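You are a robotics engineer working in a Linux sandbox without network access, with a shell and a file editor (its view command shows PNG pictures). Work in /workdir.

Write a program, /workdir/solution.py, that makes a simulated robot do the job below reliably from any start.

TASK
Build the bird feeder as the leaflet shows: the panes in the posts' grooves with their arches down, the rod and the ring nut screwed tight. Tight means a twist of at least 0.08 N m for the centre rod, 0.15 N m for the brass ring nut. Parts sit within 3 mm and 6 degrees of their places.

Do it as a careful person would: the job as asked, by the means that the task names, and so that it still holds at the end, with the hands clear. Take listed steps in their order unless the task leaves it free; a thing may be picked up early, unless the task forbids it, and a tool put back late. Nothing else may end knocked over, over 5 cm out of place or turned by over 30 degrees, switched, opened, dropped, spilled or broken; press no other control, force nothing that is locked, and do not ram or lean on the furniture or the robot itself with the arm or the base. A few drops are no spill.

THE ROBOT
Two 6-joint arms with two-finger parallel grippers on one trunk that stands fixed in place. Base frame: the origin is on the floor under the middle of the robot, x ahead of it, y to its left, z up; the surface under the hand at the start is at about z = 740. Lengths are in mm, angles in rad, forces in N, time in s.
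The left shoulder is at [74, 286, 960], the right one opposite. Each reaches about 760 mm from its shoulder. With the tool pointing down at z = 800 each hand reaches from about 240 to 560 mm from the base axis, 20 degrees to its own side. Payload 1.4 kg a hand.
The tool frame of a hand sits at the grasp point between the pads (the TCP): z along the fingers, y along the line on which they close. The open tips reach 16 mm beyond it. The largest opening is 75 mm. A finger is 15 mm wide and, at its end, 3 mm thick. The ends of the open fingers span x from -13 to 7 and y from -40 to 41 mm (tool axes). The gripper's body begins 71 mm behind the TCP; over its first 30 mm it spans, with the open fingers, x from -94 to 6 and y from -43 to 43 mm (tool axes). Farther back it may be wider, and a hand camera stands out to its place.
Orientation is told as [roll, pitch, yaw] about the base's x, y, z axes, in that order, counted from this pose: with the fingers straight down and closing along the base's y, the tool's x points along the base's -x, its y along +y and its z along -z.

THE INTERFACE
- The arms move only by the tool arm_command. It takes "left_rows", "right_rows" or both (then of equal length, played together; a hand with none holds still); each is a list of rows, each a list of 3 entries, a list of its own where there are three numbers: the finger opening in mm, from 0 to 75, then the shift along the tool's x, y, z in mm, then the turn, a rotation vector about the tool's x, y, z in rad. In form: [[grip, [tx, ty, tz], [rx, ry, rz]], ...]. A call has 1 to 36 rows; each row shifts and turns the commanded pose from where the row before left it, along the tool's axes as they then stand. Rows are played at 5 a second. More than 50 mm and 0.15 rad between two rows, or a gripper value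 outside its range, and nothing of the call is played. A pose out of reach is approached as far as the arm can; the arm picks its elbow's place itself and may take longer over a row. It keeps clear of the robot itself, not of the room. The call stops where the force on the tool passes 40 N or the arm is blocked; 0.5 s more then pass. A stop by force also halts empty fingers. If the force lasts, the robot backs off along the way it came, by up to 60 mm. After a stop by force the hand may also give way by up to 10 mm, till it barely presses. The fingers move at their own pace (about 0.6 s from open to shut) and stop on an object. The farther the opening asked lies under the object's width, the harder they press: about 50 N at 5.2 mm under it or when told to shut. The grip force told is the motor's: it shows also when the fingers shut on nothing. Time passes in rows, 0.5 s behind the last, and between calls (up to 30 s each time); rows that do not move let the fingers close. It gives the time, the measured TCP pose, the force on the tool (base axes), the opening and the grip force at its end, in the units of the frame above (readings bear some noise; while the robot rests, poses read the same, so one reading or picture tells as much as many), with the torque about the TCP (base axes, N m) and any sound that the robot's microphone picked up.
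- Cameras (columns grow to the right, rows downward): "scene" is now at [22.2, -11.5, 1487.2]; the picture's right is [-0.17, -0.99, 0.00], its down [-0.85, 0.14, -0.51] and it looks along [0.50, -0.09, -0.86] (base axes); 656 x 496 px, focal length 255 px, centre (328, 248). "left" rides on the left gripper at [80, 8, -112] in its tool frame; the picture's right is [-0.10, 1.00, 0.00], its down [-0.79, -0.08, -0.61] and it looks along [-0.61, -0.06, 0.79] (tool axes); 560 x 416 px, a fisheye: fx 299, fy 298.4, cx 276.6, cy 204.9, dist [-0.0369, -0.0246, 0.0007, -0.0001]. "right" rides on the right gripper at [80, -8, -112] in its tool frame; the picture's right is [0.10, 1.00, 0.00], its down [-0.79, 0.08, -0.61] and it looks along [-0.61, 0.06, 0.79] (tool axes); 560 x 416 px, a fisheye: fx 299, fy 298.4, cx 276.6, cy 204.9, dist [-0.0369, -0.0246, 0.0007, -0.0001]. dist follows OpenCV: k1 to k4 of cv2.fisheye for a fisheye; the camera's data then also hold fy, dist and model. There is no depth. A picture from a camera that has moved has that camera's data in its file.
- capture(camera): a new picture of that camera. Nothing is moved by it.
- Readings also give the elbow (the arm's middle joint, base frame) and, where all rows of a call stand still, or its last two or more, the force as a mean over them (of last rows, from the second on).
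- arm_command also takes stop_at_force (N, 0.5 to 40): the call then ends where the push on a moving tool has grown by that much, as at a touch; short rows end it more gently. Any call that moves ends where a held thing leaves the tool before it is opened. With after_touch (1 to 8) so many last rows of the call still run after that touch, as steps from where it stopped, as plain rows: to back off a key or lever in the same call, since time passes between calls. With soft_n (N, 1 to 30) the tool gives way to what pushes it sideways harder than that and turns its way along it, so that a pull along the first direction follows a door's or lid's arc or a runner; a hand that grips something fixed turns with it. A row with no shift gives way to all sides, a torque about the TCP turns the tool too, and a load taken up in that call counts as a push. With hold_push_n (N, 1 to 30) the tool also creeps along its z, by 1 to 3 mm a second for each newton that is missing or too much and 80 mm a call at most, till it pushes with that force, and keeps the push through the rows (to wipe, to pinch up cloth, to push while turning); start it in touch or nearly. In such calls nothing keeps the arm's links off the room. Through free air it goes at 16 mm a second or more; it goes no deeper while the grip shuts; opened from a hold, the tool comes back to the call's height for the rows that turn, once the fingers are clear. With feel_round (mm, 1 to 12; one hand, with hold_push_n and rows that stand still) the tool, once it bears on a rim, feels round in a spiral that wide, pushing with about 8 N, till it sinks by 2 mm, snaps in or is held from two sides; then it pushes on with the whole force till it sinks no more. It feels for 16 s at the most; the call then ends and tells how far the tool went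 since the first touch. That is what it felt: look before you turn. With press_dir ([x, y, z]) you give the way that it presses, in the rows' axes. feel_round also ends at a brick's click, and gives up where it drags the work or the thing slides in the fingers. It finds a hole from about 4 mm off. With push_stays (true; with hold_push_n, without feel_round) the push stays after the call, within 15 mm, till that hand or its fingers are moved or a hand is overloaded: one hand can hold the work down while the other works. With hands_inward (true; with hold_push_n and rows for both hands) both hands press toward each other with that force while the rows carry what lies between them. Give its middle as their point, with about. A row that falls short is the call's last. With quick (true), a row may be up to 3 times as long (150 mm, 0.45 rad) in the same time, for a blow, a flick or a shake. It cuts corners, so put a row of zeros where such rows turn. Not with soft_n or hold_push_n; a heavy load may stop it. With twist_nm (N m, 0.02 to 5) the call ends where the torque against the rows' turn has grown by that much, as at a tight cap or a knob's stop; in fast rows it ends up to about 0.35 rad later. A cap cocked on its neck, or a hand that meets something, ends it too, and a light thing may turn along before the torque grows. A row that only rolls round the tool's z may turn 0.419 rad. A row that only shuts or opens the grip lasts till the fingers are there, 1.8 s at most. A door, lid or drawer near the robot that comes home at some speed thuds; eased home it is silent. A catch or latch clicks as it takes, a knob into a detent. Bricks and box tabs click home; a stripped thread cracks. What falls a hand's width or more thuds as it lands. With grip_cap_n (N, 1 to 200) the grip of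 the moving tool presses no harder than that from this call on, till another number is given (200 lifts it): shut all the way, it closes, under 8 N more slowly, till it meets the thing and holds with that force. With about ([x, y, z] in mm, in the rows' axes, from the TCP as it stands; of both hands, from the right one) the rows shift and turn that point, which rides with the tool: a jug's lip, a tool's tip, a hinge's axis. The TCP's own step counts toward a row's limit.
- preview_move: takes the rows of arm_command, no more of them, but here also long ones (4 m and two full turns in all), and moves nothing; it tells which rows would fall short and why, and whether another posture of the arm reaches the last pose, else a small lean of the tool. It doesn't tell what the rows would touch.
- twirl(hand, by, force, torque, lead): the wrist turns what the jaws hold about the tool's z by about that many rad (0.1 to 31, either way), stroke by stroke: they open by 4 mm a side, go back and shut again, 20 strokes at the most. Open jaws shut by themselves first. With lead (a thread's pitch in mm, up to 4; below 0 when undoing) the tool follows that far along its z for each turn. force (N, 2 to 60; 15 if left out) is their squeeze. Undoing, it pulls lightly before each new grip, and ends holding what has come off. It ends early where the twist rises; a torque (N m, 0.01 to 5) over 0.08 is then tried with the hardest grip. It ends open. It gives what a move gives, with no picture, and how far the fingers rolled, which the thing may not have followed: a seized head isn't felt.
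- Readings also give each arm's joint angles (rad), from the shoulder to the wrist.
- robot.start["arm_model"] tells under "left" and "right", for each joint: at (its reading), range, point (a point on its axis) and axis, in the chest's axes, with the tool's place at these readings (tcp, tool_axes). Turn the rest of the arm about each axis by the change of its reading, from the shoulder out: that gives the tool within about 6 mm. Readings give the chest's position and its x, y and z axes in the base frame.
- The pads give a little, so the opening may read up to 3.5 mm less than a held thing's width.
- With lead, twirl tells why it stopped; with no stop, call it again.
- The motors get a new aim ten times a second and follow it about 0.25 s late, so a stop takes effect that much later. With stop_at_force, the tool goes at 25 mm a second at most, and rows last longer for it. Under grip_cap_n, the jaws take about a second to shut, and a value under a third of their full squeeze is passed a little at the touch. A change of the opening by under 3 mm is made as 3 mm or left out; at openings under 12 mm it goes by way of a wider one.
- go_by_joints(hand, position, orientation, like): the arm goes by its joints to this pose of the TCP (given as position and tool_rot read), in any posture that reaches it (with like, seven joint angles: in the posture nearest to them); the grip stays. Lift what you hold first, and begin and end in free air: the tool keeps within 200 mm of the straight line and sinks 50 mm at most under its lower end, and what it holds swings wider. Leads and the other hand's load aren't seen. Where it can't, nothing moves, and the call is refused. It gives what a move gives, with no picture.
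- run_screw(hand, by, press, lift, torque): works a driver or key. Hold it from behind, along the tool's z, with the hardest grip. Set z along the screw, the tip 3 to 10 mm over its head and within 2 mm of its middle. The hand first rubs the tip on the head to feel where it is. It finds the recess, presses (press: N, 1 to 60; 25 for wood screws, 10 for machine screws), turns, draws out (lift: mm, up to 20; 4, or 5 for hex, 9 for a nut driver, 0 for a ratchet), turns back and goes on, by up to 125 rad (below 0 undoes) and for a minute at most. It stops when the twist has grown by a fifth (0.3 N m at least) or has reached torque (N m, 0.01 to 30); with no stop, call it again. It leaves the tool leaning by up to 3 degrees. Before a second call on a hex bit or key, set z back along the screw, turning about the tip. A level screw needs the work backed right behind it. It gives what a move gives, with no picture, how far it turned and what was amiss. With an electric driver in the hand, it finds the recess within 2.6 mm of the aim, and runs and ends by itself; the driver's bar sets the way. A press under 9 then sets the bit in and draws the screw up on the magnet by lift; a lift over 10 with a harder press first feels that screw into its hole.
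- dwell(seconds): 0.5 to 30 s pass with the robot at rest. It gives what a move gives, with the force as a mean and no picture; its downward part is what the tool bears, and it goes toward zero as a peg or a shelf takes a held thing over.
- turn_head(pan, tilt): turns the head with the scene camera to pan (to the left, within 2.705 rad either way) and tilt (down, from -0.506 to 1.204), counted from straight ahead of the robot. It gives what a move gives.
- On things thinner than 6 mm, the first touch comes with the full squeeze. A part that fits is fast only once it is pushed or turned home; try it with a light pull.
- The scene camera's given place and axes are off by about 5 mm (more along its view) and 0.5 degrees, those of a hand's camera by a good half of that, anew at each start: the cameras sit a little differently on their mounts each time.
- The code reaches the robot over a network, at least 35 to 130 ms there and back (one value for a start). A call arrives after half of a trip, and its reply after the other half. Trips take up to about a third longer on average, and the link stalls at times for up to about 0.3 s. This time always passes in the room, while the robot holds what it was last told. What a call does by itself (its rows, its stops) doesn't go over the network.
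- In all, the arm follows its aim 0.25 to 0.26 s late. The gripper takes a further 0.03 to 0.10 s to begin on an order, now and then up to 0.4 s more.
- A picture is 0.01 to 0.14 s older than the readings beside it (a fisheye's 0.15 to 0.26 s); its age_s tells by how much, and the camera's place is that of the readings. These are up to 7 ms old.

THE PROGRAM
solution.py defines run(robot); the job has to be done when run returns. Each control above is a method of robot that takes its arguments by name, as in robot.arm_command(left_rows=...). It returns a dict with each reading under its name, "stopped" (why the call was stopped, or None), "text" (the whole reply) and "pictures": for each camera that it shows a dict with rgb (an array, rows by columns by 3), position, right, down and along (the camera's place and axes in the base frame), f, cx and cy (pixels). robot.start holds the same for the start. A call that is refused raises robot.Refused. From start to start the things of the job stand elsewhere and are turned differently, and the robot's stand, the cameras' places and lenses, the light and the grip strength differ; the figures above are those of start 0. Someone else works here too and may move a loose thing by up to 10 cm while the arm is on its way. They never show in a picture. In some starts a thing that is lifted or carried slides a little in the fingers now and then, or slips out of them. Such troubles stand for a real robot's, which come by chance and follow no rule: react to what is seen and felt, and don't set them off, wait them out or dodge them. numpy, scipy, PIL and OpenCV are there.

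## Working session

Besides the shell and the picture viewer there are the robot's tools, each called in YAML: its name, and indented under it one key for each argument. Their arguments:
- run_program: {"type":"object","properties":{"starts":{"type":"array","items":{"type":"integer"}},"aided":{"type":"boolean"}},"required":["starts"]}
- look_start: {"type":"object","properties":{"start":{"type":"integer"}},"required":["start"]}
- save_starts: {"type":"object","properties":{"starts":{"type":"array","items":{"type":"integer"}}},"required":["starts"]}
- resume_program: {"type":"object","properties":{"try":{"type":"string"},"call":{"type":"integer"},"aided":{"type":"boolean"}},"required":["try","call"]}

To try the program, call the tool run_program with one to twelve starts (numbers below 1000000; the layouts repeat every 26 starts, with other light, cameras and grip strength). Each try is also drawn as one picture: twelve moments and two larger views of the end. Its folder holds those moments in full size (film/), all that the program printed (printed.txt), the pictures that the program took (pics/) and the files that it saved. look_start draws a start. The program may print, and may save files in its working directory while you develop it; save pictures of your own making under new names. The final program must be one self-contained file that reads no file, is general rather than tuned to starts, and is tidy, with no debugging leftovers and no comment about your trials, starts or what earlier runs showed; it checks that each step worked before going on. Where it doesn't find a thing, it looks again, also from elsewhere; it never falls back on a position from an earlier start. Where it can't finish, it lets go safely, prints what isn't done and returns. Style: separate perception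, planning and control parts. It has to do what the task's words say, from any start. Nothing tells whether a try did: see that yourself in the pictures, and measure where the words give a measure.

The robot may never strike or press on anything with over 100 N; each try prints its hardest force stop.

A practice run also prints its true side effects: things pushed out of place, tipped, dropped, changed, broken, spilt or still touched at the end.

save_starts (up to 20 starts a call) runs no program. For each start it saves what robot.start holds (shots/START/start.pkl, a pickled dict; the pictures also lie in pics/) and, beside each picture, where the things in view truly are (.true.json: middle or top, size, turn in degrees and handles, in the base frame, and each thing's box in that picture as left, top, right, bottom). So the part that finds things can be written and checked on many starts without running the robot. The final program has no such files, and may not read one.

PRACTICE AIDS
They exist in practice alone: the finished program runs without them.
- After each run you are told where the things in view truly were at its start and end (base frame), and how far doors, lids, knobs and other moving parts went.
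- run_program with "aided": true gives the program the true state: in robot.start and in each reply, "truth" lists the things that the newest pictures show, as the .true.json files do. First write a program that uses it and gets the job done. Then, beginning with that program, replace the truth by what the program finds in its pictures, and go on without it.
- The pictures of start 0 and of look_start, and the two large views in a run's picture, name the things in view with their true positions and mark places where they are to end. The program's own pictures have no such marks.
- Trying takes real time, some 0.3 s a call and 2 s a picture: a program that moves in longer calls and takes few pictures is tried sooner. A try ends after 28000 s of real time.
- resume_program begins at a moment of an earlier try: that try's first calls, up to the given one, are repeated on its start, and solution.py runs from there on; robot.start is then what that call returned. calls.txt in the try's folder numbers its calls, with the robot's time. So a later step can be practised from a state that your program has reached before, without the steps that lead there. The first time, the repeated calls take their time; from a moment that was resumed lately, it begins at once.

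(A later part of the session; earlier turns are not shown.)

```bash
cd /workdir; cat src/a_geom.py src/b_shape.py src/c_robot.py src/c_things.py
```

```text
"""Builds the bird feeder with two arms, guided by the hand cameras.

The file has five parts: geometry, the shapes of the things, perception, planning, and control with the job's steps.
Lengths are in mm, angles in rad; a pose is a 4 x 4 matrix.
"""
import collections
import contextlib
import functools
import itertools
import math
import re

import cv2
import numpy as np
from scipy.sparse.csgraph import dijkstra
from scipy.spatial import ConvexHull
from scipy.spatial.transform import Rotation

cv2.setNumThreads(1)

# ======================================================================================================================
# Geometry
# ======================================================================================================================

X, Y, Z = np.eye(3)
PI = math.pi
TABLE = 740.0
TOOL_DOWN = np.diag([-1.0, 1.0, -1.0])


def vec(*values):
    return np.array(values, float)


def norm(v):
    return float(np.linalg.norm(v))


def unit(v):
    v = np.asarray(v, float)
    return v / (np.linalg.norm(v, axis=-1, keepdims=True) + 1e-12)


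def cross(a, b):
    a, b = np.asarray(a), np.asarray(b)
    return np.stack([a[..., 1] * b[..., 2] - a[..., 2] * b[..., 1], a[..., 2] * b[..., 0] - a[..., 0] * b[..., 2],
                     a[..., 0] * b[..., 1] - a[..., 1] * b[..., 0]], -1)


def wrap(angle, period=2 * PI):
    return (angle + period / 2) % period - period / 2


def rot(v):
    """The rotation matrix of a rotation vector."""
    return cv2.Rodrigues(np.asarray(v, float))[0]


def rotvec(r):
    """The rotation vector of a rotation matrix."""
    w = vec(r[2, 1] - r[1, 2], r[0, 2] - r[2, 0], r[1, 0] - r[0, 1]) / 2
    s, c = norm(w), (r[0, 0] + r[1, 1] + r[2, 2] - 1) / 2
    if c < -0.99:
        return cv2.Rodrigues(np.ascontiguousarray(r[:3, :3]))[0].ravel()
    return w * math.atan2(s, c) / s if s > 1e-9 else w


def pose(p=(0, 0, 0), r=None):
    t = np.eye(4)
    t[:3, 3] = p
    if r is not None:
        t[:3, :3] = r
    return t


def shift(x, y, z):
    return pose((x, y, z))


def turn(v):
    return pose(r=rot(v))


def flat(x, y, z, yaw):
    return pose((x, y, z), rot(Z * yaw))


def spun(t, pivot, yaw):
    """A pose turned round the upright through a point."""
    return pose(pivot, rot(Z * yaw)) @ pose(-np.asarray(pivot)) @ t


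def moved_by(t, shifts):
    """A pose, or an array of poses, shifted in the room's axes."""
    shifts = np.asarray(shifts, float)
    moved = np.array(np.broadcast_to(t, np.broadcast_shapes(t.shape[:-2], shifts.shape[:-1]) + (4, 4)))
    moved[..., :3, 3] += shifts
    return moved


def yaw_of(t):
    return math.atan2(t[1, 0], t[0, 0])


def inv(t):
    return pose(-t[:3, :3].T @ t[:3, 3], t[:3, :3].T)


def inv_all(ts):
    back = np.zeros_like(ts)
    back[..., :3, :3] = np.swapaxes(ts[..., :3, :3], -1, -2)
    back[..., :3, 3:] = -back[..., :3, :3] @ ts[..., :3, 3:]
    back[..., 3, 3] = 1
    return back


def carry(t, points):
    return np.asarray(points, float) @ t[:3, :3].T + t[:3, 3]


def step(v):
    """The pose of a shift v[:3] and a rotation vector v[3:]."""
    return pose(v[:3], rot(v[3:]))


def offset(a, b):
    """The step that leads from pose a to pose b, in a's axes."""
    d = inv(a) @ b
    return np.r_[d[:3, 3], rotvec(d)]


def adjoint(t):
    """Takes a small step at pose t, given in its axes, to the same motion as a step of the frame that t is given in."""
    a = np.zeros((6, 6))
    a[:3, :3] = a[3:, 3:] = t[:3, :3]
    a[:3, 3:] = cross(t[:3, 3], t[:3, :3].T).T
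    return a


def between(a, b, share):
    """The pose so far along the straight way from pose a to pose b."""
    return a @ step(offset(a, b) * share)


def angle_between(a, b):
    return math.atan2(norm(cross(a, b)), float(np.dot(a, b)))


def rotation_onto(a, b):
    """The least rotation that takes direction a to direction b."""
    return rot(unit(cross(a, b)) * angle_between(a, b))


# ======================================================================================================================
# Shapes
# ======================================================================================================================

LIT, BRINK, SKIN, ANY = range(4)


class Shape:
    """A thing's convex solids (for hiding and for collisions) and the edges by which it is found in pictures.

    A LIT edge borders a face that is brighter than what lies beyond it; so does a BRINK, which shows only while the
    next face is turned away. A SKIN edge is an outline with the thing's colour inside, an ANY edge one of any contrast.
    """

    def __init__(self, colour, grain=8.0):
        self.colour, self.grain = colour, grain
        self.solids, self.rounds, self._edges = [], [], []

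    def solid(self, corners):
        corners = np.asarray(corners, float)
        planes = np.unique(ConvexHull(corners).equations.round(5), axis=0)
        self.solids.append((planes, corners, self.grain))

    def line(self, a, b, face, other, kind, pitch=4.0):
        """An edge from a to b between a face and another, both given by their normals."""
        a, b = np.asarray(a, float), np.asarray(b, float)
        n = max(2, round(norm(b - a) / pitch))
        margin = min(0.3, 1.5 / norm(b - a))
        for s in np.linspace(margin, 1 - margin, n):
            self._edges.append(np.r_[a + s * (b - a), unit(b - a), unit(face), unit(other), kind])

    def square(self, x, y, z, half_x, half_y, hole=False, pitch=4.0):
        """The LIT border of a level face, or of a hole in it."""
        for d, e, half, length in ((X, Y, half_x, half_y), (Y, X, half_y, half_x)):
            for s in (-1, 1):
                middle = vec(x, y, z) + s * half * d
                self.line(middle - length * e, middle + length * e, Z, -s * d if hole else s * d, LIT, pitch)

    def mortise(self, x, y, z, half, chamfer):
        """A square hole with a chamfer in a level face."""
        for (d, e), s in itertools.product(((X, Y), (Y, X)), (-1, 1)):
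            low, high = vec(x, y, z - chamfer) + s * half * d, vec(x, y, z) + s * (half + chamfer) * d
            self.line(low - half * e, low + half * e, Z - s * d, -s * d, LIT, 2.4)
            self.line(high - half * e, high + half * e, Z, Z - s * d, BRINK, 2.4)

    def bore(self, t, radius, chamfer=0.0):
        """A round hole in the face that looks along the z of pose t."""
        if chamfer:
            self.circle(t @ shift(0, 0, -chamfer), radius, (-1, 1), (-1, 0), LIT)
            self.circle(t, radius + chamfer, (0, 1), (-1, 1), BRINK)
        else:
            self.circle(t, radius, (0, 1), (-1, 0), LIT)

    def circle(self, t, radius, face, other, kind):
        """A circle round the z of pose t between two faces, their normals given outward and along z."""
        for a in np.linspace(0, 2 * PI, int(np.clip(radius * 2.2 + 0.37, 12, 48)), endpoint=False):
            axes = np.array([t[:3, :3] @ vec(math.cos(a), math.sin(a), 0), t[:3, 2]])
            self._edges.append(np.r_[t[:3, 3] + radius * axes[0], cross(axes[1], axes[0]), unit(face @ axes),
                                     unit(other @ axes), kind])

    def box(self, low, high, kind=None, pitch=4.0):
        self.solid(list(itertools.product(*zip(low, high))))
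        if kind is not None:
            self.edges_of_box(low, high, kind, pitch)

    def edges_of_box(self, low, high, kind, pitch):
        ends = np.sort(np.array([low, high], float), 0)
        for i, j, k in ((0, 1, 2), (1, 2, 0), (2, 0, 1)):
            for sj, sk in itertools.product((0, 1), (0, 1)):
                a, b = ends.copy()
                a[j] = b[j] = ends[sj, j]
                a[k] = b[k] = ends[sk, k]
                self.line(a, b, np.eye(3)[j] * (2 * sj - 1), np.eye(3)[k] * (2 * sk - 1), kind, pitch)

    def cone(self, t, z0, r0, z1, r1, kind=SKIN, ends=(True, True)):
        """A cylinder or a frustum round the z of pose t."""
        a = np.linspace(0, 2 * PI, 12, endpoint=False)
        self.solid(carry(t, np.vstack([np.c_[r * np.cos(a), r * np.sin(a), np.full(12, z)]
                                       for z, r in ((z0, r0), (z1, r1))])))
        if kind is None:
            return
        self.rounds.append((t, z0, r0, z1, r1, kind))
        for shown, z, r, face in zip(ends, (z0, z1), (r0, r1), (-1, 1)):
            if shown:
                self.circle(t @ shift(0, 0, z), r, (0, face), (1, (r0 - r1) / (z1 - z0)), kind)

    def done(self):
        self.edges = np.array(self._edges).reshape(-1, 13)
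        corners = np.vstack([solid[1] for solid in self.solids])
        self.low, self.high = corners.min(0), corners.max(0)
        self.middle = (self.low + self.high) / 2
        self.radius = float(np.linalg.norm(corners - self.middle, axis=1).max())
        most = max(len(solid[0]) for solid in self.solids)
        self.planes = np.array([np.vstack([p] + [p[:1]] * (most - len(p))) for p, _, _ in self.solids])
        self.corners = corners
        return self

    def beads(self):
        """Small balls (x, y, z, radius) spread over the surface; they stand for the shape when it is moved."""
        beads = []
        for _, corners, grain in self.solids:
            points = [corners]
            for a, b, c in corners[ConvexHull(corners).simplices]:
                n = math.ceil(2 * max(norm(b - a), norm(c - a), norm(c - b)) / grain)
                u, v = np.triu_indices(n + 1)
                points.append(a + np.outer(u / n, b - a) + np.outer(1 - v / n, c - a))
            points = np.vstack(points)
            points = points[np.unique(np.floor(points / grain), axis=0, return_index=True)[1]]
            beads.append(np.c_[points, np.full(len(points), 0.35 * grain)])
        return np.vstack(beads)

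    def outline(self, eye):
        """The edges that face an eye: their points, the directions along, outward and off the surface, and kinds."""
        e = self.edges
        sight = unit(eye - e[:, :3])
        face, other = (e[:, 6:9] * sight).sum(1), (e[:, 9:12] * sight).sum(1)
        lit = e[:, 12:] <= BRINK
        shown = np.choose(np.minimum(e[:, 12], 2).astype(int), [face > 0.2, (face > 0.2) & (other < 0), face * other < 0])
        outward = unit(np.where(lit, e[:, 9:12] - e[:, 6:9] * (e[:, 6:9] * e[:, 9:12]).sum(1, keepdims=True),
                                e[:, 6:9] + e[:, 9:12]))
        rows = [np.c_[e[:, :6], outward, np.where(lit, 2 * e[:, 6:9], 0.3 * outward), e[:, 12]][shown]]
        for t, z0, r0, z1, r1, kind in self.rounds:
            x, y, z = carry(inv(t), eye)
            cosine = (r0 + (r1 - r0) * (z - z0) / (z1 - z0)) / (math.hypot(x, y) + 1e-9)
            if abs(cosine) > 0.97:
                continue
            length = math.hypot(z1 - z0, r1 - r0)
            margin = min(0.3, 1.5 / length)
            s = np.linspace(margin, 1 - margin, max(2, round(length / 3)))[:, None]
            for side in (-1, 1):
                a = math.atan2(y, x) + side * math.acos(cosine)
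                out = vec(math.cos(a), math.sin(a), 0)
                p0, p1 = carry(t, [out * r0 + Z * z0, out * r1 + Z * z1])
                out = unit(t[:3, :3] @ (out + Z * (r0 - r1) / (z1 - z0)))
                rest = np.r_[unit(p1 - p0), out, 0.3 * out, kind]
                rows.append(np.c_[p0 + s * (p1 - p0), np.tile(rest, (len(s), 1))])
        rows = np.vstack(rows)
        return rows[:, :3], rows[:, 3:6], rows[:, 6:9], rows[:, 9:12], rows[:, 12].astype(int)

    def hides(self, eye, points, swell=0.0):
        """Which points the solids hide from an eye (all in the shape's frame)."""
        normals, offsets = self.planes[..., :3], self.planes[..., 3]
        start = (normals @ eye + offsets - swell)[..., None]
        slope = normals @ (points - eye).T
        with np.errstate(divide="ignore", invalid="ignore"):
            s = -start / slope
        enter = np.where(slope < 0, s, -np.inf).max(1)
        leave = np.where(slope >= 0, s, np.inf).min(1)
        return ((enter < leave) & (enter < 1) & (leave > 0)).any(0)

    def distance(self, points):
        """A lower bound of each point's distance from the solids (in the shape's frame)."""
        return (self.planes[..., :3] @ points.T + self.planes[..., 3:]).max(1).min(0)


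FINGERTIP = ((-4.5, 0, 16), (7, 0, 16))


def finger_shape(side):
    """A finger, with its pad in the plane y = 0."""
    s = Shape("dark")
    sections = [(16, -4.5, 2.5), (-14.5, -29, 6.7), (-51.6, -58, 22.2), (-62, -90, 22.5)]
    for grain, pair in zip((4, 8, 12), zip(sections, sections[1:])):
        s.grain = grain
        s.solid([(x, side * y, z) for z, back, thick in pair for x in (back, 7) for y in (0, thick)])
    outer = [(7, side * 1.6, 14), (7, side * 6.7, -14.5), (7, side * 22.2, -51.6)]
    inner = [(-4.5, 0, 16), (-26.4, side * 0.4, -10), (-40, side * 0.7, -30)]
    for a, b in zip(outer, outer[1:]):
        s.line(a, b, X, side * Y + 0.2 * Z, SKIN, 3)
    for a, b in zip(inner, inner[1:]):
        s.line(a, b, -side * Y, Z - X, SKIN, 3)
    return s.done()


def gripper_shape():
    s = Shape("dark", 11)
    s.box((-94, -43, -98), (7, 43, -62))
    s.grain = 18
    s.cone(shift(-44, 0, 0), -200, 30, -98, 30, None)
    return s.done()


def camera_shape(side):
    """A hand camera's case and bracket, in the tool's frame."""
    s = Shape("dark", 10)
    case = pose((82, side * 8, -114.5), rot(Y * -0.66))
    s.solid(carry(case, list(itertools.product((-12, 12), (-12, 12), (-22, 0)))))
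    s.solid([(x, y + dy, z + dz) for x, y, z in ((-16, 0, -124), (85, side * 8, -124))
             for dy in (-6, 6) for dz in (-6, 6)])
    return s.done()


def limb_shape(*rods):
    """A link of an arm, made of round rods, each given by its two ends and its radius."""
    s = Shape("dark", 26)
    for a, b, radius in rods:
        s.cone(pose(a, rotation_onto(Z, vec(*b) - a)), 0, radius, norm(vec(*b) - a), radius, None)
    return s.done()


def plate_shape():
    """The plate that the arms stand on, with their feet."""
    s = Shape("dark")
    s.box((-200, -440, 787), (172, 440, 860))
    for side in (-1, 1):
        s.cone(shift(60, side * 300, 0), 857, 50, 900, 50, None)
    return s.done()


# Each part's origin is the middle of the face that it sits on when it is built in; z is up.
FLOOR, RIM, RECESS, BASE_STUD = 25.0, 39.0, 10.0, 10.0
POST_LENGTH, TENON, POST_AT = 100.0, 10.0, 45.0
ROD_LENGTH, ROD_STUD = 161.0, 25.0
FRAME_HEIGHT, ROOF_HEIGHT, ROOF_PLUG, WASHER_HEIGHT, PIN = 12.0, 53.5, 8.0, 9.5, 11.0
EAVE = FLOOR + POST_LENGTH + FRAME_HEIGHT
RIDGE, SHOULDER, TIP = EAVE + ROOF_HEIGHT, FLOOR + ROD_LENGTH, FLOOR + ROD_LENGTH + ROD_STUD
UPRIGHT, LYING = 0.0, PI / 2
SIDES = (-1, 1)
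CORNERS = tuple(itertools.product(SIDES, SIDES))


def base_shape():
    s = Shape("wood", 14)
    s.box((-120, -90, 0), (120, 90, FLOOR))
    s.cone(pose(), FLOOR, 3, FLOOR + BASE_STUD, 3, None)
    for k in SIDES:
        s.box((-120, k * 76, FLOOR), (120, k * 90, RIM))
        s.box((k * 106, -90, FLOOR), (k * 120, 90, RIM))
        s.bore(shift(k * 82, 0, FLOOR), 18.8, 1.0)
    for k, m in CORNERS:
        s.bore(shift(k * 113, m * 35, RIM), 3.5, 1.0)
        s.bore(shift(k * 35, m * 83, RIM), 3.5, 1.0)
        s.mortise(k * POST_AT, m * POST_AT, FLOOR, 4.7, 1.0)
    s.square(0, 0, RIM, 120, 90, pitch=7.7)
    s.square(0, 0, RIM, 106, 76, True, pitch=7.7)
    return s.done()


def holder_shape(long, wide, high, holes=(), bore=0.0, chamfer=0.0):
    """A wooden holder that is screwed to the table."""
    s = Shape("wood")
    s.box((-long, -wide, 0), (long, wide, high))
    s.square(0, 0, high, long, wide, pitch=5.1)
    for x, y in holes:
        s.bore(shift(x, y, high), bore, chamfer)
    return s.done()


def rod_shape(radius=6.85, length=ROD_LENGTH):
    s = Shape("steel", 5)
    s.cone(pose(), 0, radius, length, radius, ANY, (False, True))
    s.cone(pose(), length, 2.8, length + ROD_STUD, 2.8, ANY, (False, True))
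    return s.done()


def cone_shape():
    s = Shape("yellow")
    s.cone(pose(), 0, 31.3, 24, 13, ends=(True, False))
    s.cone(pose(), 24, 13, 37.7, 13, ends=(False, True))
    s.bore(shift(0, 0, 37.7), 7.6)
    return s.done()


def cup_shape(radius=17.4, high=33.6, inner=15.3):
    s = Shape("blue")
    s.cone(pose(), 0, radius, high, radius)
    s.bore(shift(0, 0, high), inner)
    return s.done()


def post_shape(half=7.85):
    """A post; its grooves face along +x and +y."""
    s = Shape("red", 5)
    s.box((-half, -half, 0), (half, half, POST_LENGTH), SKIN, 3.1)
    s.box((-3.9, -3.9, 0.7 - TENON), (3.9, 3.9, 0), SKIN, 2.3)
    s.box((-3.9, -3.9, POST_LENGTH), (3.9, 3.9, POST_LENGTH + TENON - 0.7), SKIN, 2.3)
    for (d, e), k in itertools.product(((X, Y), (Y, X)), SIDES):
        foot = half * d + 2.2 * k * e
        s.line(foot + 2 * Z, foot + (POST_LENGTH - 14) * Z, d, -k * e, LIT, 5.3)
    return s.done()


def pane_shape():
    s = Shape("glass", 6)
    s.box((-40, -1.5, 0), (40, 1.5, 98), SKIN, 3.1)
    return s.done()


def frame_shape():
    s = Shape("wood")
    for k in SIDES:
        s.box((-58, k * 30, 0), (58, k * 58, FRAME_HEIGHT))
        s.box((k * 30, -58, 0), (k * 58, 58, FRAME_HEIGHT))
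    s.edges_of_box((-58, -58, 0), (58, 58, FRAME_HEIGHT), SKIN, 8.3)
    s.square(0, 0, FRAME_HEIGHT, 58, 58, pitch=6.1)
    s.square(0, 0, FRAME_HEIGHT, 30, 30, True, 5.1)
    for k, m in CORNERS:
        s.mortise(k * POST_AT, m * POST_AT, FRAME_HEIGHT, 4.7, 0.9)
    return s.done()


def perch_shape(half=49.0, radius=6.0, high=20.0, leg=5.15):
    s = Shape("green", 5)
    s.cone(pose(Z * high, rot(Y * PI / 2)), -half, radius, half, radius)
    for k in SIDES:
        s.cone(shift(k * 35, 0, 0), 0, leg, high - radius, leg, ends=(True, False))
        s.cone(shift(k * 35, 0, 0), -PIN, 3, 0, 3, None)
    return s.done()


def roof_shape():
    s = Shape("green", 12)
    rings = [[(k * r, m * r, z) for k, m in ((1, 1), (-1, 1), (-1, -1), (1, -1))]
             for r, z in ((80, 0), (80, 3.5), (12, 38.7))]
    s.solid(np.vstack(rings))
    s.box((-29, -29, -ROOF_PLUG), (29, 29, 0))
    slopes = [rot(Z * i * PI / 2) @ vec(35.2, 0, 68) for i in range(5)]
    for i in range(4):
        s.line(rings[0][i - 1], rings[0][i], -Z, slopes[i] * (1, 1, 0), SKIN, 5.1)
        s.line(rings[1][i - 1], rings[1][i], slopes[i], slopes[i] * (1, 1, 0), SKIN, 5.1)
        s.line(rings[1][i], rings[2][i], slopes[i], slopes[i + 1], SKIN, 5.1)
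    s.grain = 5
    s.cone(pose(), 38.7, 13.75, ROOF_HEIGHT, 13.75, ANY, (False, True))
    s.bore(shift(0, 0, ROOF_HEIGHT), 7.8)
    return s.done()


def washer_shape(radius=16.8, high=WASHER_HEIGHT):
    s = Shape("copper", 5)
    s.cone(pose(), 0, radius, high, radius)
    s.bore(shift(0, 0, high), 3.5)
    return s.done()


def nut_shape(radius=12.4, high=17.6, middle=31.0, ring=11.0, wire=2.2):
    """The ring nut; its ring lies in the plane y = 0."""
    s = Shape("brass", 5)
    s.cone(pose(), 0, radius, high, radius)
    s.bore(turn(X * PI), 3.2)
    centres = [vec(ring * math.sin(a), 0, middle + ring * math.cos(a)) for a in np.arange(13) * PI / 6]
    for a, b in zip(centres, centres[1:]):
        s.cone(pose(a, rotation_onto(Z, b - a)), 0, wire, norm(b - a), wire, ends=(False, False))
    return s.done()


def joined_shape(shape, poses):
    """The solids of several like things as one shape."""
    s = Shape(shape.colour)
    for t, (_, corners, _) in itertools.product(poses, shape.solids):
        s.solid(carry(t, corners))
    return s.done()


def zone_shape(low, high):
    s = Shape("dark")
    s.box(low, high)
    return s.done()


def spins(count):
    return np.array([turn(Z * a) for a in np.linspace(0, 2 * PI, count, endpoint=False)])


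def from_above(height):
    return pose(Z * height, TOOL_DOWN) @ shift(2, 0, 0)


# How a thing is turned: with which grasp, and to which twist (N m).
Thread = collections.namedtuple("Thread", "grasp width twist")


class Kind:
    """What is known of a sort of thing beforehand: its shape, how it may lie, and how it may be gripped.

    folds tells in how many steps round its z it looks the same (0: in any). A rest is a pose in which it stays on the
    table, and the turn after which that looks the same; the first is the usual one.
    """

    def __init__(self, name, shape, folds, squeeze=200.0, rests=(UPRIGHT,)):
        self.name, self.shape, self.folds, self.squeeze = name, shape, folds, squeeze
        self.spins = self.seat_spins = spins(folds or 24)
        self.rests = [(self.resting(turn(X * tip)), 2 * PI if tip else folds and 2 * PI / folds) for tip in rests]
        self.grasps, self.widths, self.costs = np.zeros((0, 4, 4)), np.zeros(0), np.zeros(0)
        self.thread = None

    def fits(self, catches, play, span=0.0, mate=None, entry=0.0, fall=0.0):
        """How it goes in: straight down from the height entry, onto things of the kind mate, till the height fall.

        It may catch at the heights in catches, unless its points at span from its axis are within play (x, y).
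        It is lined up at the height hover, where it is still free to move.
        """
        self.catches, self.play, self.span, self.mate = catches, vec(*play), span, mate
        self.entry, self.fall = max(entry, *catches), fall
        self.hover = self.entry if mate is not None and mate.thread else catches[0]

    def screws(self, lead_in, thread):
        """Its thread takes hold once it has gone on by lead_in."""
        self.thread, self.seat_spins = thread, spins(24)
        self.fall = self.entry - lead_in

    def resting(self, t):
        return shift(0, 0, -carry(t, self.shape.corners)[:, 2].min()) @ t

    def pinch(self, point, closing, way, width, depth, tilts, cost=0.0):
        """Adds grasps: the pads close on a point that lies so deep beyond the TCP.

        The way in is tilted round the closing line, and the fingertips never reach farther than without a tilt.
        """
        way = np.asarray(way, float)
        for tilt in tilts:
            along = rot(np.multiply(closing, tilt)) @ way
            tool = pose(point, np.c_[cross(closing, along), closing, along]) @ shift(3 - 0.4 * depth, 0, -depth)
            excess = ((carry(tool, FINGERTIP) - point) @ way).max() - (FINGERTIP[0][2] - depth)
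            self.grasps = np.concatenate([self.grasps, [pose(-max(excess, 0) * way) @ tool]])
            self.widths, self.costs = np.r_[self.widths, width], np.r_[self.costs, cost + 0.3 * min(abs(tilt), 1)]


def fan(most, pitch=0.2):
    return np.arange(-most, most + 1e-6, pitch)


BASE = Kind("base", base_shape(), 2)
for along, sign in itertools.product((-55, 0, 55), SIDES):
    BASE.pinch((along, 83, 34), sign * Y, -Z, 14, 10, fan(0.9, 0.3), abs(along) / 150)
    BASE.pinch((113, 0.6 * along, 34), sign * X, -Z, 14, 10, fan(0.9, 0.3), 0.2 + abs(along) / 150)

ROD = Kind("rod", rod_shape(), 0, rests=[LYING])
ROD.fits([BASE_STUD], (0.6, 0.6))
ROD.screws(5.0, Thread(from_above(148), 14, 0.08))
for height, extra in ((146, 0), (115, 0.1), (80, 0.2), (40, 0.6)):
    ROD.pinch((0, 0, height), X, -Z, 14, 2 if height > 100 else 12, fan(1.6), extra)
ROD.costs += 1.5 * np.arccos(-ROD.grasps[:, 2, 2])

CONE = Kind("cone", cone_shape(), 0, rests=[UPRIGHT, 2.03])
CONE.fits([ROD_LENGTH], (1.0, 1.0), mate=ROD, entry=ROD_LENGTH + ROD_STUD, fall=15.0)
CONE.pinch((0, 0, 31), X, -Z, 26, 10, fan(1.5, 0.15))
CONE.pinch((0, 0, 33), X, -Z, 26, 12.5, fan(1.2, 0.15), 0.8)

CUP = Kind("cup", cup_shape(), 0, squeeze=20.0, rests=[UPRIGHT, LYING])
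CUP.fits([RECESS], (0.8, 0.8))
CUP.pinch((0, 0, 25), X, -Z, 36, 8, fan(1.6))
CUP.pinch((0, 0, 29), X, -Z, 36, 12.5, fan(1.2, 0.15), 0.8)

POST = Kind("post", post_shape(), 1, rests=[LYING])
POST.fits([TENON], (0.8, 0.8), 6)
for closing, (height, extra) in itertools.product((X, Y, -X, -Y), ((84, 0), (50, 0.3))):
    POST.pinch((0, 0, height), closing, -Z, 16, 2 if height > 60 else 9, fan(1.6), extra)

PANE = Kind("pane", pane_shape(), 2, rests=[LYING])
PANE.fits([POST_LENGTH], (0.9, 0.5), 39, POST, POST_LENGTH + TENON, 1.0)
for across in range(-24, 25, 4):
    PANE.pinch((across, 0, 89), Y, -Z, 3, 11, fan(1.05, 0.15), abs(across) / 100)
for across, height in itertools.product((-28, 28), (25, 45, 60, 75)):
    PANE.pinch((across, 0, height), Y, -np.sign(across) * X, 3, 6, fan(1.2), 0.5)

FRAME = Kind("frame", frame_shape(), 4)
FRAME.fits([TENON], (0.9, 0.9), 45, POST, TIP - FLOOR - POST_LENGTH)
for along, sign in itertools.product((-15, 0, 15), SIDES):
    FRAME.pinch((44, along, 7.5), sign * X, -Z, 28, 12, fan(0.9, 0.15), abs(along) / 150)

PERCH = Kind("perch", perch_shape(), 2, rests=[LYING - 0.04])
PERCH.fits([PIN], (0.6, 0.7), 35)
for along, angle in itertools.product((-17, 0, 17), np.radians((-45, -30, -18, 0, 18, 30, 45))):
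    PERCH.pinch((along, 0, 20), rot(X * angle) @ Y, rot(X * angle) @ -Z, 12, 10, fan(0.8), abs(along) / 100)
for side, roll in itertools.product(SIDES, (-0.15, 0, 0.15)):
    for along in (-45, -17, 0, 17, 45):
        PERCH.pinch((along, 0, 20), rot(X * roll) @ Z * side, rot(X * roll) @ -Y * side, 12, 13.5 + 8 * abs(roll),
                    fan(0.96, 0.16), abs(along) / 100 + 2 * abs(roll))
    for along, (height, width) in itertools.product((-35, 35), ((4, 10.3), (-7, 6))):
        for closing in (X, -X):
            PERCH.pinch((along, 0, height), rot(Z * roll) @ closing, rot(Z * roll) @ -Y * side, width, 13.5 + 8 * abs(roll),
                        fan(0.96, 0.16), 0.6 + 2 * abs(roll) + (height < 0))

ROOF = Kind("roof", roof_shape(), 4)
ROOF.fits([SHOULDER + ROOF_PLUG - EAVE, ROOF_PLUG], (1.0, 1.0), 30, ROD, TIP + ROOF_PLUG - EAVE)
for angle in np.radians((0, 22.5, 45, 67.5)):
    ROOF.pinch((0, 0, 47), rot(Z * angle) @ X, -Z, 28, 11, fan(0.8))

WASHER = Kind("washer", washer_shape(), 0)
WASHER.fits([TIP - RIDGE], (0.5, 0.5), mate=ROD)
WASHER.pinch((0, 0, 6.5), X, -Z, 34, 12.5, fan(0.8, 0.1))

NUT = Kind("nut", nut_shape(), 2, rests=[LYING, UPRIGHT])
NUT.fits([TIP - RIDGE - WASHER_HEIGHT], (0.5, 0.5), mate=ROD)
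NUT.screws(5.0, Thread(from_above(22.5), 25, 0.15))
NUT.pinch((0, 0, 9), Y, -Z, 25, 10, fan(2.4))
NUT.pinch((0, 0, 33), Y, -Z, 4.4, 4, fan(1.6))
for roll in (-0.35, 0, 0.35):
    NUT.pinch((0, 0, 9), rot(Z * roll) @ X, -Z, 25, 10, fan(2.4), abs(roll))
    NUT.pinch((0, 0, 9), rot(Z * roll) @ X, rot(Z * roll) @ Y, 25, 12.5, fan(1.0), 0.5 + abs(roll))
for side in SIDES:
    NUT.pinch((0, 0, 22), side * Z, Y, 44, 13, fan(1.0), 1.5)

PERCH_BLOCK = Kind("perch block", holder_shape(85, 55, 17, itertools.product(43 * (np.arange(4) - 1.5), (-35, 35)),
                                               3.9, 0.6), 2)
POST_RACK = Kind("post rack", holder_shape(85.5, 17, 16), 2)
PANE_RACK = Kind("pane rack", holder_shape(75, 48, 28), 2)
ROD_BLOCK = Kind("rod block", holder_shape(22, 22, 43, [(0, 0)], 8.6), 4)

# What each holder holds, how deep, and where.
STOCK = {POST_RACK: (POST, TENON, [flat(46 * i - 69, 0, 16, PI / 2) for i in range(4)]),
         PANE_RACK: (PANE, 24.0, [flat(40 * i - 60, 0, 4, PI / 2) for i in range(4)]),
         ROD_BLOCK: (ROD, 39.0, [shift(0, 0, 4)])}
PERCH_SLOTS = [flat(43 * (i - 1.5), 0, 17, PI / 2) for i in range(4)]

# The parts' places on the base, in the leaflet's order.
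QUARTERS = [turn(Z * i * PI / 2) for i in range(4)]
SEATS = {ROD: [shift(0, 0, FLOOR)],
         CONE: [shift(0, 0, FLOOR)],
         CUP: [shift(k * 82, 0, FLOOR - RECESS) for k in SIDES],
         POST: [quarter @ shift(-POST_AT, -POST_AT, FLOOR) for quarter in QUARTERS],
         PANE: [quarter @ shift(0, POST_AT, FLOOR) for quarter in QUARTERS],
         FRAME: [shift(0, 0, FLOOR + POST_LENGTH)],
         PERCH: [quarter @ shift(0, 113 if i % 2 else 83, RIM) for i, quarter in enumerate(QUARTERS)],
         ROOF: [shift(0, 0, EAVE)],
         WASHER: [shift(0, 0, RIDGE)],
         NUT: [shift(0, 0, RIDGE + WASHER_HEIGHT)]}
```

```bash
cd /workdir; cat src/d_vision.py src/f_world.py
```

```text
# ======================================================================================================================
# Perception: pictures, edges and the fitting of poses
# ======================================================================================================================

class Node:
    """A pose that hangs on a parent's; with a shape it is a thing that can be seen and hit."""

    def __init__(self, t, parent=None, shape=None, name=""):
        self.t, self.parent, self.shape, self.name = t, parent, shape, name

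    def world(self):
        return self.t if self.parent is None else self.parent.world() @ self.t

    def hangs_on(self, other):
        return self is other or (self.parent is not None and self.parent.hangs_on(other))


def relative(node, reference):
    """A node's pose in the frame of another, or of the room."""
    return node.world() if reference is None else inv(reference.world()) @ node.world()


def camera_pose(picture):
    u, _, vt = np.linalg.svd(np.stack([picture["right"], picture["down"], picture["along"]], 1))
    return pose(picture["position"], u @ vt)


class View:
    """One picture and the camera's node (x right, y down, z along)."""

    def __init__(self, picture, node):
        self.node = node
        self.rgb = picture["rgb"].astype(np.float32)
        self.focal = vec(picture["f"], picture.get("fy", picture["f"]))
        self.centre = vec(picture["cx"], picture["cy"])
        self.dist = np.array(picture["dist"], float) if picture.get("model") == "fisheye" else None
        self.size = np.array(self.rgb.shape[1::-1])

    def _stretch(self, angle):
        a2, k = angle * angle, self.dist
        return 1 + a2 * (k[0] + a2 * (k[1] + a2 * (k[2] + a2 * k[3])))

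    def pixels(self, c):
        """Where points, given in the camera's axes, show."""
        if self.dist is None:
            return c[..., :2] / np.maximum(c[..., 2:], 1e-3) * self.focal + self.centre
        r = np.hypot(c[..., :1], c[..., 1:2]) + 1e-9
        angle = np.minimum(np.arctan2(r, c[..., 2:]), 1.4)
        return c[..., :2] * (angle * self._stretch(angle) / r) * self.focal + self.centre

    def project(self, points):
        return self.pixels(carry(inv(self.node.world()), points))

    def rays(self, pixels):
        xy = (np.asarray(pixels, float) - self.centre) / self.focal
        depth = np.ones_like(xy[..., :1])
        if self.dist is not None:
            r = np.linalg.norm(xy, axis=-1, keepdims=True) + 1e-9
            angle = r
            for _ in range(10):
                angle = r / self._stretch(angle)
            xy, depth = xy * np.sin(angle) / r, np.cos(angle)
        return unit(np.concatenate([xy, depth], -1)) @ self.node.world()[:3, :3].T

    def eye(self):
        return self.node.world()[:3, 3]

    def on_level(self, pixels, z):
        rays, eye = self.rays(pixels), self.eye()
        return eye + rays * (z - eye[2]) / np.minimum(rays[..., 2:], -1e-3)

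    def inside(self, pixels, margin=4):
        within = ((pixels > margin) & (pixels < self.size - 1 - margin)).all(-1)
        if self.dist is not None:
            within &= np.linalg.norm((pixels - self.centre) / self.focal, axis=-1) < 0.9
        return within

    def sample(self, pixels):
        return cv2.remap(self.rgb, pixels.astype(np.float32), None, cv2.INTER_LINEAR, borderMode=cv2.BORDER_REPLICATE)


def likeness(rgb, colour):
    """A value that is higher on a thing of this colour than on what may lie behind it."""
    r, g, b = np.moveaxis(np.log(rgb + 12.0), -1, 0)
    if colour in ("wood", "copper"):
        return r - b
    if colour == "red":
        return 2 * (r - g)
    if colour == "green":
        return 2 * g - r - b - np.abs(r - b) * 0.5
    if colour == "glass":
        return 2 * (g - r) - 2 * np.maximum(b - g, 0)
    if colour in ("yellow", "brass"):
        return (r + g) / 2 - b
    if colour == "blue":
        return b - r
    return -(r + g + b) / 3


class Trace:
    """The visible edge points of one thing in one view, and the edges that the picture has near them.

    An outline in front of another thing of the same colour counts as not visible.
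    """

    def __init__(self, view, thing, others):
        self.view, self.thing = view, thing
        t, eye = thing.world(), view.eye()
        points, along, outward, off, kind = thing.shape.outline(carry(inv(t), eye))
        world = carry(t, points)
        pixels = view.project(world)
        tangent = view.project(world + along @ t[:3, :3].T) - pixels
        out = view.project(world + outward @ t[:3, :3].T) - pixels
        normal = unit(tangent[:, ::-1] * (1, -1))
        normal *= np.where((normal * out).sum(1) < 0, -1, 1)[:, None]
        scale = view.focal[0] / np.linalg.norm(world - eye, axis=1)
        keep = view.inside(pixels) & (np.linalg.norm(tangent, axis=1) > 0.25 * scale)
        lifted = world + unit(eye - world) * 1.2 + off @ t[:3, :3].T
        beyond = np.where(kind[:, None] == SKIN, eye + 3 * (world - eye), lifted)
        for other in others:
            back = inv(other.world())
            alike = other is not thing and other.shape.colour == thing.shape.colour
            ends = carry(back, (beyond if alike else lifted)[keep])
            if keep.any() and in_front(other.shape, carry(back, eye), ends):
                keep[keep] = ~other.shape.hides(carry(back, eye), ends, 0.0 if other is thing else 1.0)
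        self.points, self.kind, self.normal, self.pixels = points[keep], kind[keep], normal[keep], pixels[keep]
        self.found, self.strength = self.pixels.copy(), np.zeros(len(self.points))

    def responses(self, reach):
        """How much each place on each point's normal, in half pixels, looks like that point's edge."""
        s = np.arange(-2 * reach - 6, 2 * reach + 7) / 2
        rgb = self.view.sample(self.pixels[:, None] + s[None, :, None] * self.normal[:, None])
        change = rgb[:, 4:-8] - rgb[:, 8:-4]
        contrast = np.sqrt((change ** 2).mean(2))
        like = likeness(rgb, self.thing.shape.colour)
        agrees = np.clip((like[:, 2:-10] - like[:, 10:-2]) / 0.2, 0, 1)
        lit = change[..., 0] if self.thing.shape.colour == "wood" else change.mean(2)
        kind = self.kind[:, None]
        slope = np.where(kind <= BRINK, np.maximum(lit, 0), contrast)
        return s[6:-6], slope, slope / (slope + 15) * np.where(kind == SKIN, agrees, 1)

    def search(self, reach):
        if not len(self.points):
            return
        s, slope, score = self.responses(reach)
        peak = (slope[:, 1:-1] >= slope[:, :-2]) & (slope[:, 1:-1] > slope[:, 2:]) & (slope[:, 1:-1] > 5)
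        score = score[:, 1:-1] * peak
        best = (score * np.exp(-0.7 * (s[1:-1] / reach) ** 2)).argmax(1)
        rows = np.arange(len(best))
        a, b, c = (slope[rows, best + k] for k in range(3))
        at = s[best + 1] + np.clip(0.25 * (a - c) / np.minimum(a - 2 * b + c, -1e-6), -0.25, 0.25)
        self.found = self.pixels + at[:, None] * self.normal
        self.strength = np.where(score[rows, best] > 0.2, score[rows, best], 0)

    def misfit(self):
        now = self.view.project(carry(self.thing.world(), self.points))
        return ((self.found - now) * self.normal).sum(1)

    def hits(self):
        return (np.abs(self.misfit()) < 1) & (self.strength > 0)

    def share(self):
        """The share of the visible edge points that have an edge at their place; a few points count for less."""
        return float(self.hits().sum()) / (len(self.points) + 6)

    def fair_share(self):
        """That share with each direction counting alike, so that a long thing's ends tell as much as its sides."""
        weights = 1 / (8 + ((self.normal @ self.normal.T) ** 16).sum(1))
        return float(weights @ self.hits()) / (weights.sum() + 0.2)

    def gradient(self):
        """The world points and how their misfit falls as they move."""
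        world = carry(self.thing.world(), self.points)
        moved = self.view.project(world[:, None] + np.vstack([np.zeros(3), 0.1 * np.eye(3)]))
        return world, ((moved[:, 1:] - moved[:, :1]) * self.normal[:, None]).sum(2) / 0.1


def in_front(shape, eye, points):
    """Whether a shape's bounding ball meets any line of sight."""
    sight = points - eye
    s = np.clip(sight @ (shape.middle - eye) / (sight ** 2).sum(1), 0, 1)
    return bool((np.linalg.norm(eye + s[:, None] * sight - shape.middle, axis=1) < shape.radius + 2).any())


class Belief:
    """What is known of a thing's pose beforehand: its present value, and the covariance in its own axes."""

    def __init__(self, thing, covariance):
        self.mean, self.covariance, self.weight = thing.t.copy(), covariance, np.linalg.inv(covariance)


def adjust(trace, belief, tolerance, rounds):
    """Moves a thing till its edge points lie on the edges found."""
    thing = trace.thing
    for _ in range(rounds if len(trace.points) else 0):
        misfit, (world, gradient), t = trace.misfit(), trace.gradient(), thing.world()
        weight = trace.strength * np.maximum(1 - (misfit / tolerance) ** 2, 0) ** 2 / max(0.3 * tolerance, 0.5) ** 2
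        jacobian = np.c_[gradient @ t[:3, :3], cross(world - t[:3, 3], gradient) @ t[:3, :3]]
        belief.covariance = np.linalg.inv(jacobian.T @ (jacobian * weight[:, None]) + belief.weight)
        pull = jacobian.T @ (weight * misfit) - belief.weight @ offset(belief.mean, thing.t)
        thing.t = thing.t @ step(belief.covariance @ pull)


def fit(view, thing, belief, others, reaches):
    """Fits a thing to a view, searching ever nearer; gives the last trace."""
    for reach in reaches:
        trace = Trace(view, thing, others)
        trace.search(reach)
        adjust(trace, belief, 1.2 * reach, 2)
        adjust(trace, belief, max(0.6 * reach, 1.3), 2)
    return trace


def slide_into_place(view, thing, belief, others, reach, turns):
    """A first, coarse fit: the thing is moved by the slide and turn in the picture that lay it best on edges."""
    trace = Trace(view, thing, others)
    if len(trace.points) < 8:
        return
    swing = (trace.pixels - trace.pixels.mean(0))[:, ::-1] * (-1, 1)
    lever = (swing * trace.normal).sum(1)
    wide = int(1.42 * reach + np.abs(lever).max() * max(turns) + 2)
    score = cv2.blur(cv2.dilate(trace.responses(wide)[2].astype(np.float32), np.ones((1, 3), np.uint8)), (5, 1))
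    slides = np.array(list(itertools.product(np.arange(-reach, reach + 0.1, max(1.0, reach / 14)), repeat=2)))
    rows = np.arange(0, len(lever), len(lever) // 300 + 1)
    totals = [score[rows, np.rint(2 * (slides @ trace.normal[rows].T + angle * lever[rows] + wide)).astype(int)].mean(1)
              for angle in turns] * (1 - 0.1 * (slides ** 2).sum(1) / reach ** 2)
    i, j = np.unravel_index(totals.argmax(), totals.shape)
    trace.found, trace.strength[:] = trace.pixels + slides[j] + turns[i] * swing, 100.0
    adjust(trace, belief, 4.0 * reach + 20, 3)


class Thing(Node):
    """A part or a holder. It has to be lifted by depth to come free; seat is its place once it is built in."""

    def __init__(self, kind, t, parent=None, depth=0.0):
        super().__init__(t, parent, kind.shape, kind.name)
        self.kind, self.depth, self.seat = kind, depth, None

    def middle(self):
        return carry(self.world(), self.shape.middle)


class World:
    """The robot and the things as far as they are known, and how pictures improve on that."""

    SLACK = vec(0.15, 0.15, 0.15, 0.001, 0.001, 0.001)
    PLAY = vec(0.6, 0.6, 0.6, 0.0025, 0.0025, 0.0025)
    SLIP = vec(7, 0.3, 7, 0.02, 0.2, 0.02)
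    NUDGE = vec(4, 4, 0.5, 0, 0, 0.03)
    ASTRAY = vec(10, 10, 10, 0.04, 0.04, 0.04)

    def __init__(self, start):
        self.estimate, self.things, self.zones, self.sides, self.refuted = Estimate(), [], [], None, []
        self.left, self.right = self.arms = [Arm(name, start) for name in ("left", "right")]
        self.plate = Node(pose(), None, plate_shape(), "plate")
        self.head = Node(camera_pose(start["pictures"]["scene"]))
        self.head_camera = Node(pose(), self.head)
        self.estimate.doubt(self.head_camera, (5, 5, 8, 0.009, 0.009, 0.009))
        for arm in self.arms:
            self.doubt_links(arm)
            self.estimate.doubt(arm.tool, self.PLAY)
            self.estimate.doubt(arm.camera, (2.2, 2.2, 2.2, 0.004, 0.004, 0.004))
            view = self.view(arm.name, start["pictures"][arm.name])
            for finger in arm.fingers:
                self.measure(view, finger)

    def doubt_links(self, arm, share=1.0):
        for i, (link, axis) in enumerate(zip(arm.links, arm.axes)):
            turns = (0.003 if i else 0.013) + 0.03 * np.abs(axis)
            self.estimate.doubt(link, share * np.r_[(0.5, 0.5, 0.5) if i else (6, 4, 2), turns])

    def read(self, reply):
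        for arm in self.arms:
            before = arm.q
            arm.read(reply)
            moved = np.abs(arm.q - before).max()
            if moved > 0.003:
                self.estimate.fade(arm.tool, arm.nominal[6], 0.85 * math.exp(-moved / 0.4), self.PLAY)
            if arm.held and arm.gap < 0.45 * arm.pinch:
                self.lose(arm.held)

    def view(self, name, picture):
        if name == "scene":
            self.head.t = camera_pose(picture)
            return View(picture, self.head_camera)
        return View(picture, (self.left if name == "left" else self.right).camera)

    def other(self, arm):
        return self.left if arm is self.right else self.right

    def holder(self, thing):
        return next((arm for arm in self.arms if arm.held is thing), None)

    def of_kind(self, *kinds):
        return [thing for thing in self.things if thing.kind in kinds]

    @property
    def base(self):
        return self.of_kind(BASE)[0]

    def lay(self, thing, t, spread, twist):
        """Takes a thing to lie at pose t, give or take a level shift and a turn round the upright."""
        thing.t, thing.parent, thing.depth = t, None, 0.0
        level = pose(thing.shape.middle, t[:3, :3].T)
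        self.estimate.doubt(thing, (spread, spread, 0.1, 0.001, 0.001, twist), True, level)
        if t[2, 2] < 0.9:
            self.estimate.doubt(thing, (0.3, 0.3, 0.3, 0.03, 0.01, 0.03), axes=pose(thing.shape.middle))

    def lose(self, thing):
        """Takes a thing to lie somewhere under where it was."""
        for arm in self.arms:
            arm.held = None if arm.held is thing else arm.held
        rest = thing.kind.rests[0][0]
        x, y, _ = thing.middle() - carry(rest, thing.shape.middle)
        self.lay(thing, shift(x, y, TABLE) @ rest, 40.0, 1.0)

    def forget(self, thing):
        self.things.remove(thing)
        self.refuted.append((thing.kind, thing.middle()))

    def stand(self, thing, holder, t, depth, lean=0.02):
        """Takes a thing to stand in a holder, with some play; a post stands upright on its shoulder."""
        thing.t, thing.parent, thing.depth = t, holder, depth
        lean, twist = (0.002, 0.06) if thing.kind is POST and holder.kind is BASE else (lean, 0.03)
        self.estimate.doubt(thing, (0.7, 0.7, 0.4, lean, lean, twist), True)

    def grasped(self, hold, thing):
        """Takes in that a hand has shut on a thing: the pads have centred it and turned it square to them."""
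        self.estimate.rehang(thing, hold.arm.tool)
        slip = offset(hold.grasp, inv(thing.t)) * (1, 0, 1, 0, 1, 0)
        thing.t = inv(hold.grasp @ step(slip))
        self.estimate.doubt(thing, (1.2, 0.6, 1.2, 0.02, 0.04, 0.03), True, inv(thing.t))
        hold.arm.held, hold.arm.pinch = thing, hold.arm.gap

    def free_seats(self, kind):
        return [seat for seat in SEATS[kind] if not any(thing.seat is seat for thing in self.things)]

    def misfit(self, thing, seat):
        """How far the middle of a thing is from where it belongs in a seat, and how far it leans."""
        t = inv(seat) @ relative(thing, self.base)
        return carry(t, thing.shape.middle) - thing.shape.middle, angle_between(t[:3, 2], Z)

    def sits(self, thing, seat):
        way, lean = self.misfit(thing, seat)
        return norm(way) < 2.7 and lean < 0.09

    def unsure(self, node, reference=None):
        """How far a node may be from where it is thought to be."""
        return math.sqrt(np.linalg.eigvalsh(self.estimate.spread(node, reference)[:3, :3])[-1])

    def solids(self):
        return self.things + [self.plate] + self.left.body + self.right.body

    def blinds(self):
        """All that may hide a thing from a camera."""
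        return [node for node in self.solids() if node.name != "camera"]

    def try_fit(self, view, thing, extra=0.0, start=None):
        """Fits a thing in a view, within what is known of it and an extra covariance: gives a Sighting.

        With start, a pose at which it already lies on its edges, there is no wide search.
        """
        others = self.blinds()
        before = self.estimate.spread(thing, view.node) + np.diag(self.SLACK ** 2) + extra
        belief = Belief(thing, before)
        reach, twist = pixel_doubt(view, thing, before)
        if start is not None:
            thing.t, reach = start, 0
        elif reach > 4:
            turns = np.linspace(-twist, twist, 2 * int(twist / 0.03) + 1) if twist > 0.03 else (0.0,)
            slide_into_place(view, thing, belief, others, min(round(reach), 36), turns)
        trace = fit(view, thing, belief, others, (7, 5, 3, 2) if reach > 8 else (4, 3, 2))
        shares, t, change = (trace.share(), trace.fair_share()), thing.t, offset(belief.mean, thing.t)
        thing.t = belief.mean
        return Sighting(len(trace.points), *shares, change @ belief.weight @ change, reach, t,
                        (thing, view.node, before, change, belief.covariance))

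    def rival(self, view, thing, poses):
        """Which of some other poses of a thing suits a view best: by how much better than its own, and as fitted."""
        t, sightings = thing.t, []
        for each in [t, *poses]:
            thing.t = each
            sightings.append(self.try_fit(view, thing, np.diag(self.SLACK ** 2) * 20, each))
        thing.t = t
        best = max(sightings[1:], key=worth)
        return (worth(best) - worth(sightings[0])) * (best.share > 0.5), best.t

    def measure(self, view, thing, least=0.5, wider=None, axes=None, start=None):
        """Improves the estimate by a thing's edges in a view; tells whether the thing was seen.

        With wider, a spread along and round its axes or those of a pose in its frame, it may have moved unnoticed.
        """
        seen = self.try_fit(view, thing, start=start)
        if wider is not None and seen.count > 20 and (seen.fair < 0.65 or seen.surprise > 20):
            root = (np.eye(6) if axes is None else adjoint(axes)) * wider
            moved = self.try_fit(view, thing, root @ root.T)
            better = moved.fair > seen.fair + (-0.03 if seen.surprise > 20 else 0.2)
            if better and moved.count >= 25 and moved.share > max(least, 0.5) and moved.surprise < 30:
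                self.estimate.doubt(thing, wider, axes=axes)
                seen = moved
        if seen.share < least or seen.surprise > 40:
            return False
        self.estimate.learn(*seen.result)
        return True

    def measure_held(self, view, thing):
        """Measures a thing that may have turned in the fingers, or slid down between them."""
        if self.try_fit(view, thing).fair < 0.72:
            down = unit(thing.parent.world()[2, :3] * (-1, 0, -1))
            gain, t = self.rival(view, thing, moved_by(thing.t, np.outer(range(3, 22, 3), down)))
            if gain > (16 if thing.kind is ROD else 12):
                thing.t = t
                self.estimate.doubt(thing, 0.3 * self.SLIP, axes=inv(t))
        return self.measure(view, thing, 0.4, self.SLIP, inv(thing.t))

    def take_bearings(self, view, arm):
        """Corrects an arm's errors by the firm things that its camera shows; gives those."""
        marks = self.of_kind(BASE)
        if marks and not self.measure(view, marks[0], wider=self.NUDGE):
            seen = self.try_fit(view, marks[0], np.diag(self.ASTRAY ** 2))
            if seen.count > 150 and seen.share > 0.75:
                self.doubt_links(arm, 0.5)
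                self.estimate.doubt(marks[0], self.NUDGE)
            if seen.count <= 150 or seen.share <= 0.75 or not self.measure(view, marks[0]):
                marks = []
        marks += [thing for thing in self.of_kind(FRAME, ROOF) if thing.seat is not None and self.measure(view, thing, 0.6)]
        for holder in sorted(self.of_kind(PERCH_BLOCK, *STOCK), key=lambda thing: -len(thing.shape.edges)):
            seen = self.try_fit(view, holder)
            plain = seen.share > 0.6 if seen.reach < 8 else seen.share > 0.8 and (seen.count > 90 or marks)
            if plain and seen.surprise < 25:
                self.estimate.learn(*seen.result)
                marks.append(holder)
        return marks


Sighting = collections.namedtuple("Sighting", "count share fair surprise reach t result")


def worth(sighting):
    """How much a fit speaks for a pose, counted in edge points."""
    return 50 * sighting.fair + sighting.share * (sighting.count + 6) - sighting.count / 2


def pixel_doubt(view, thing, covariance):
    """How far, in pixels, a thing may show from where it is expected, and how far turned."""
    t, middle = thing.world(), thing.shape.middle
    sight = carry(inv(t), view.eye()) - middle
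    moves = adjoint(pose(-middle))
    covariance = moves @ covariance @ moves.T
    across = np.eye(3) - np.outer(unit(sight), unit(sight))
    slide = math.sqrt(np.linalg.eigvalsh(across @ covariance[:3, :3] @ across)[-1])
    twist = math.sqrt(unit(sight) @ covariance[3:, 3:] @ unit(sight))
    return 3 * slide * view.focal[0] / norm(sight), min(3 * twist, 0.3)
```

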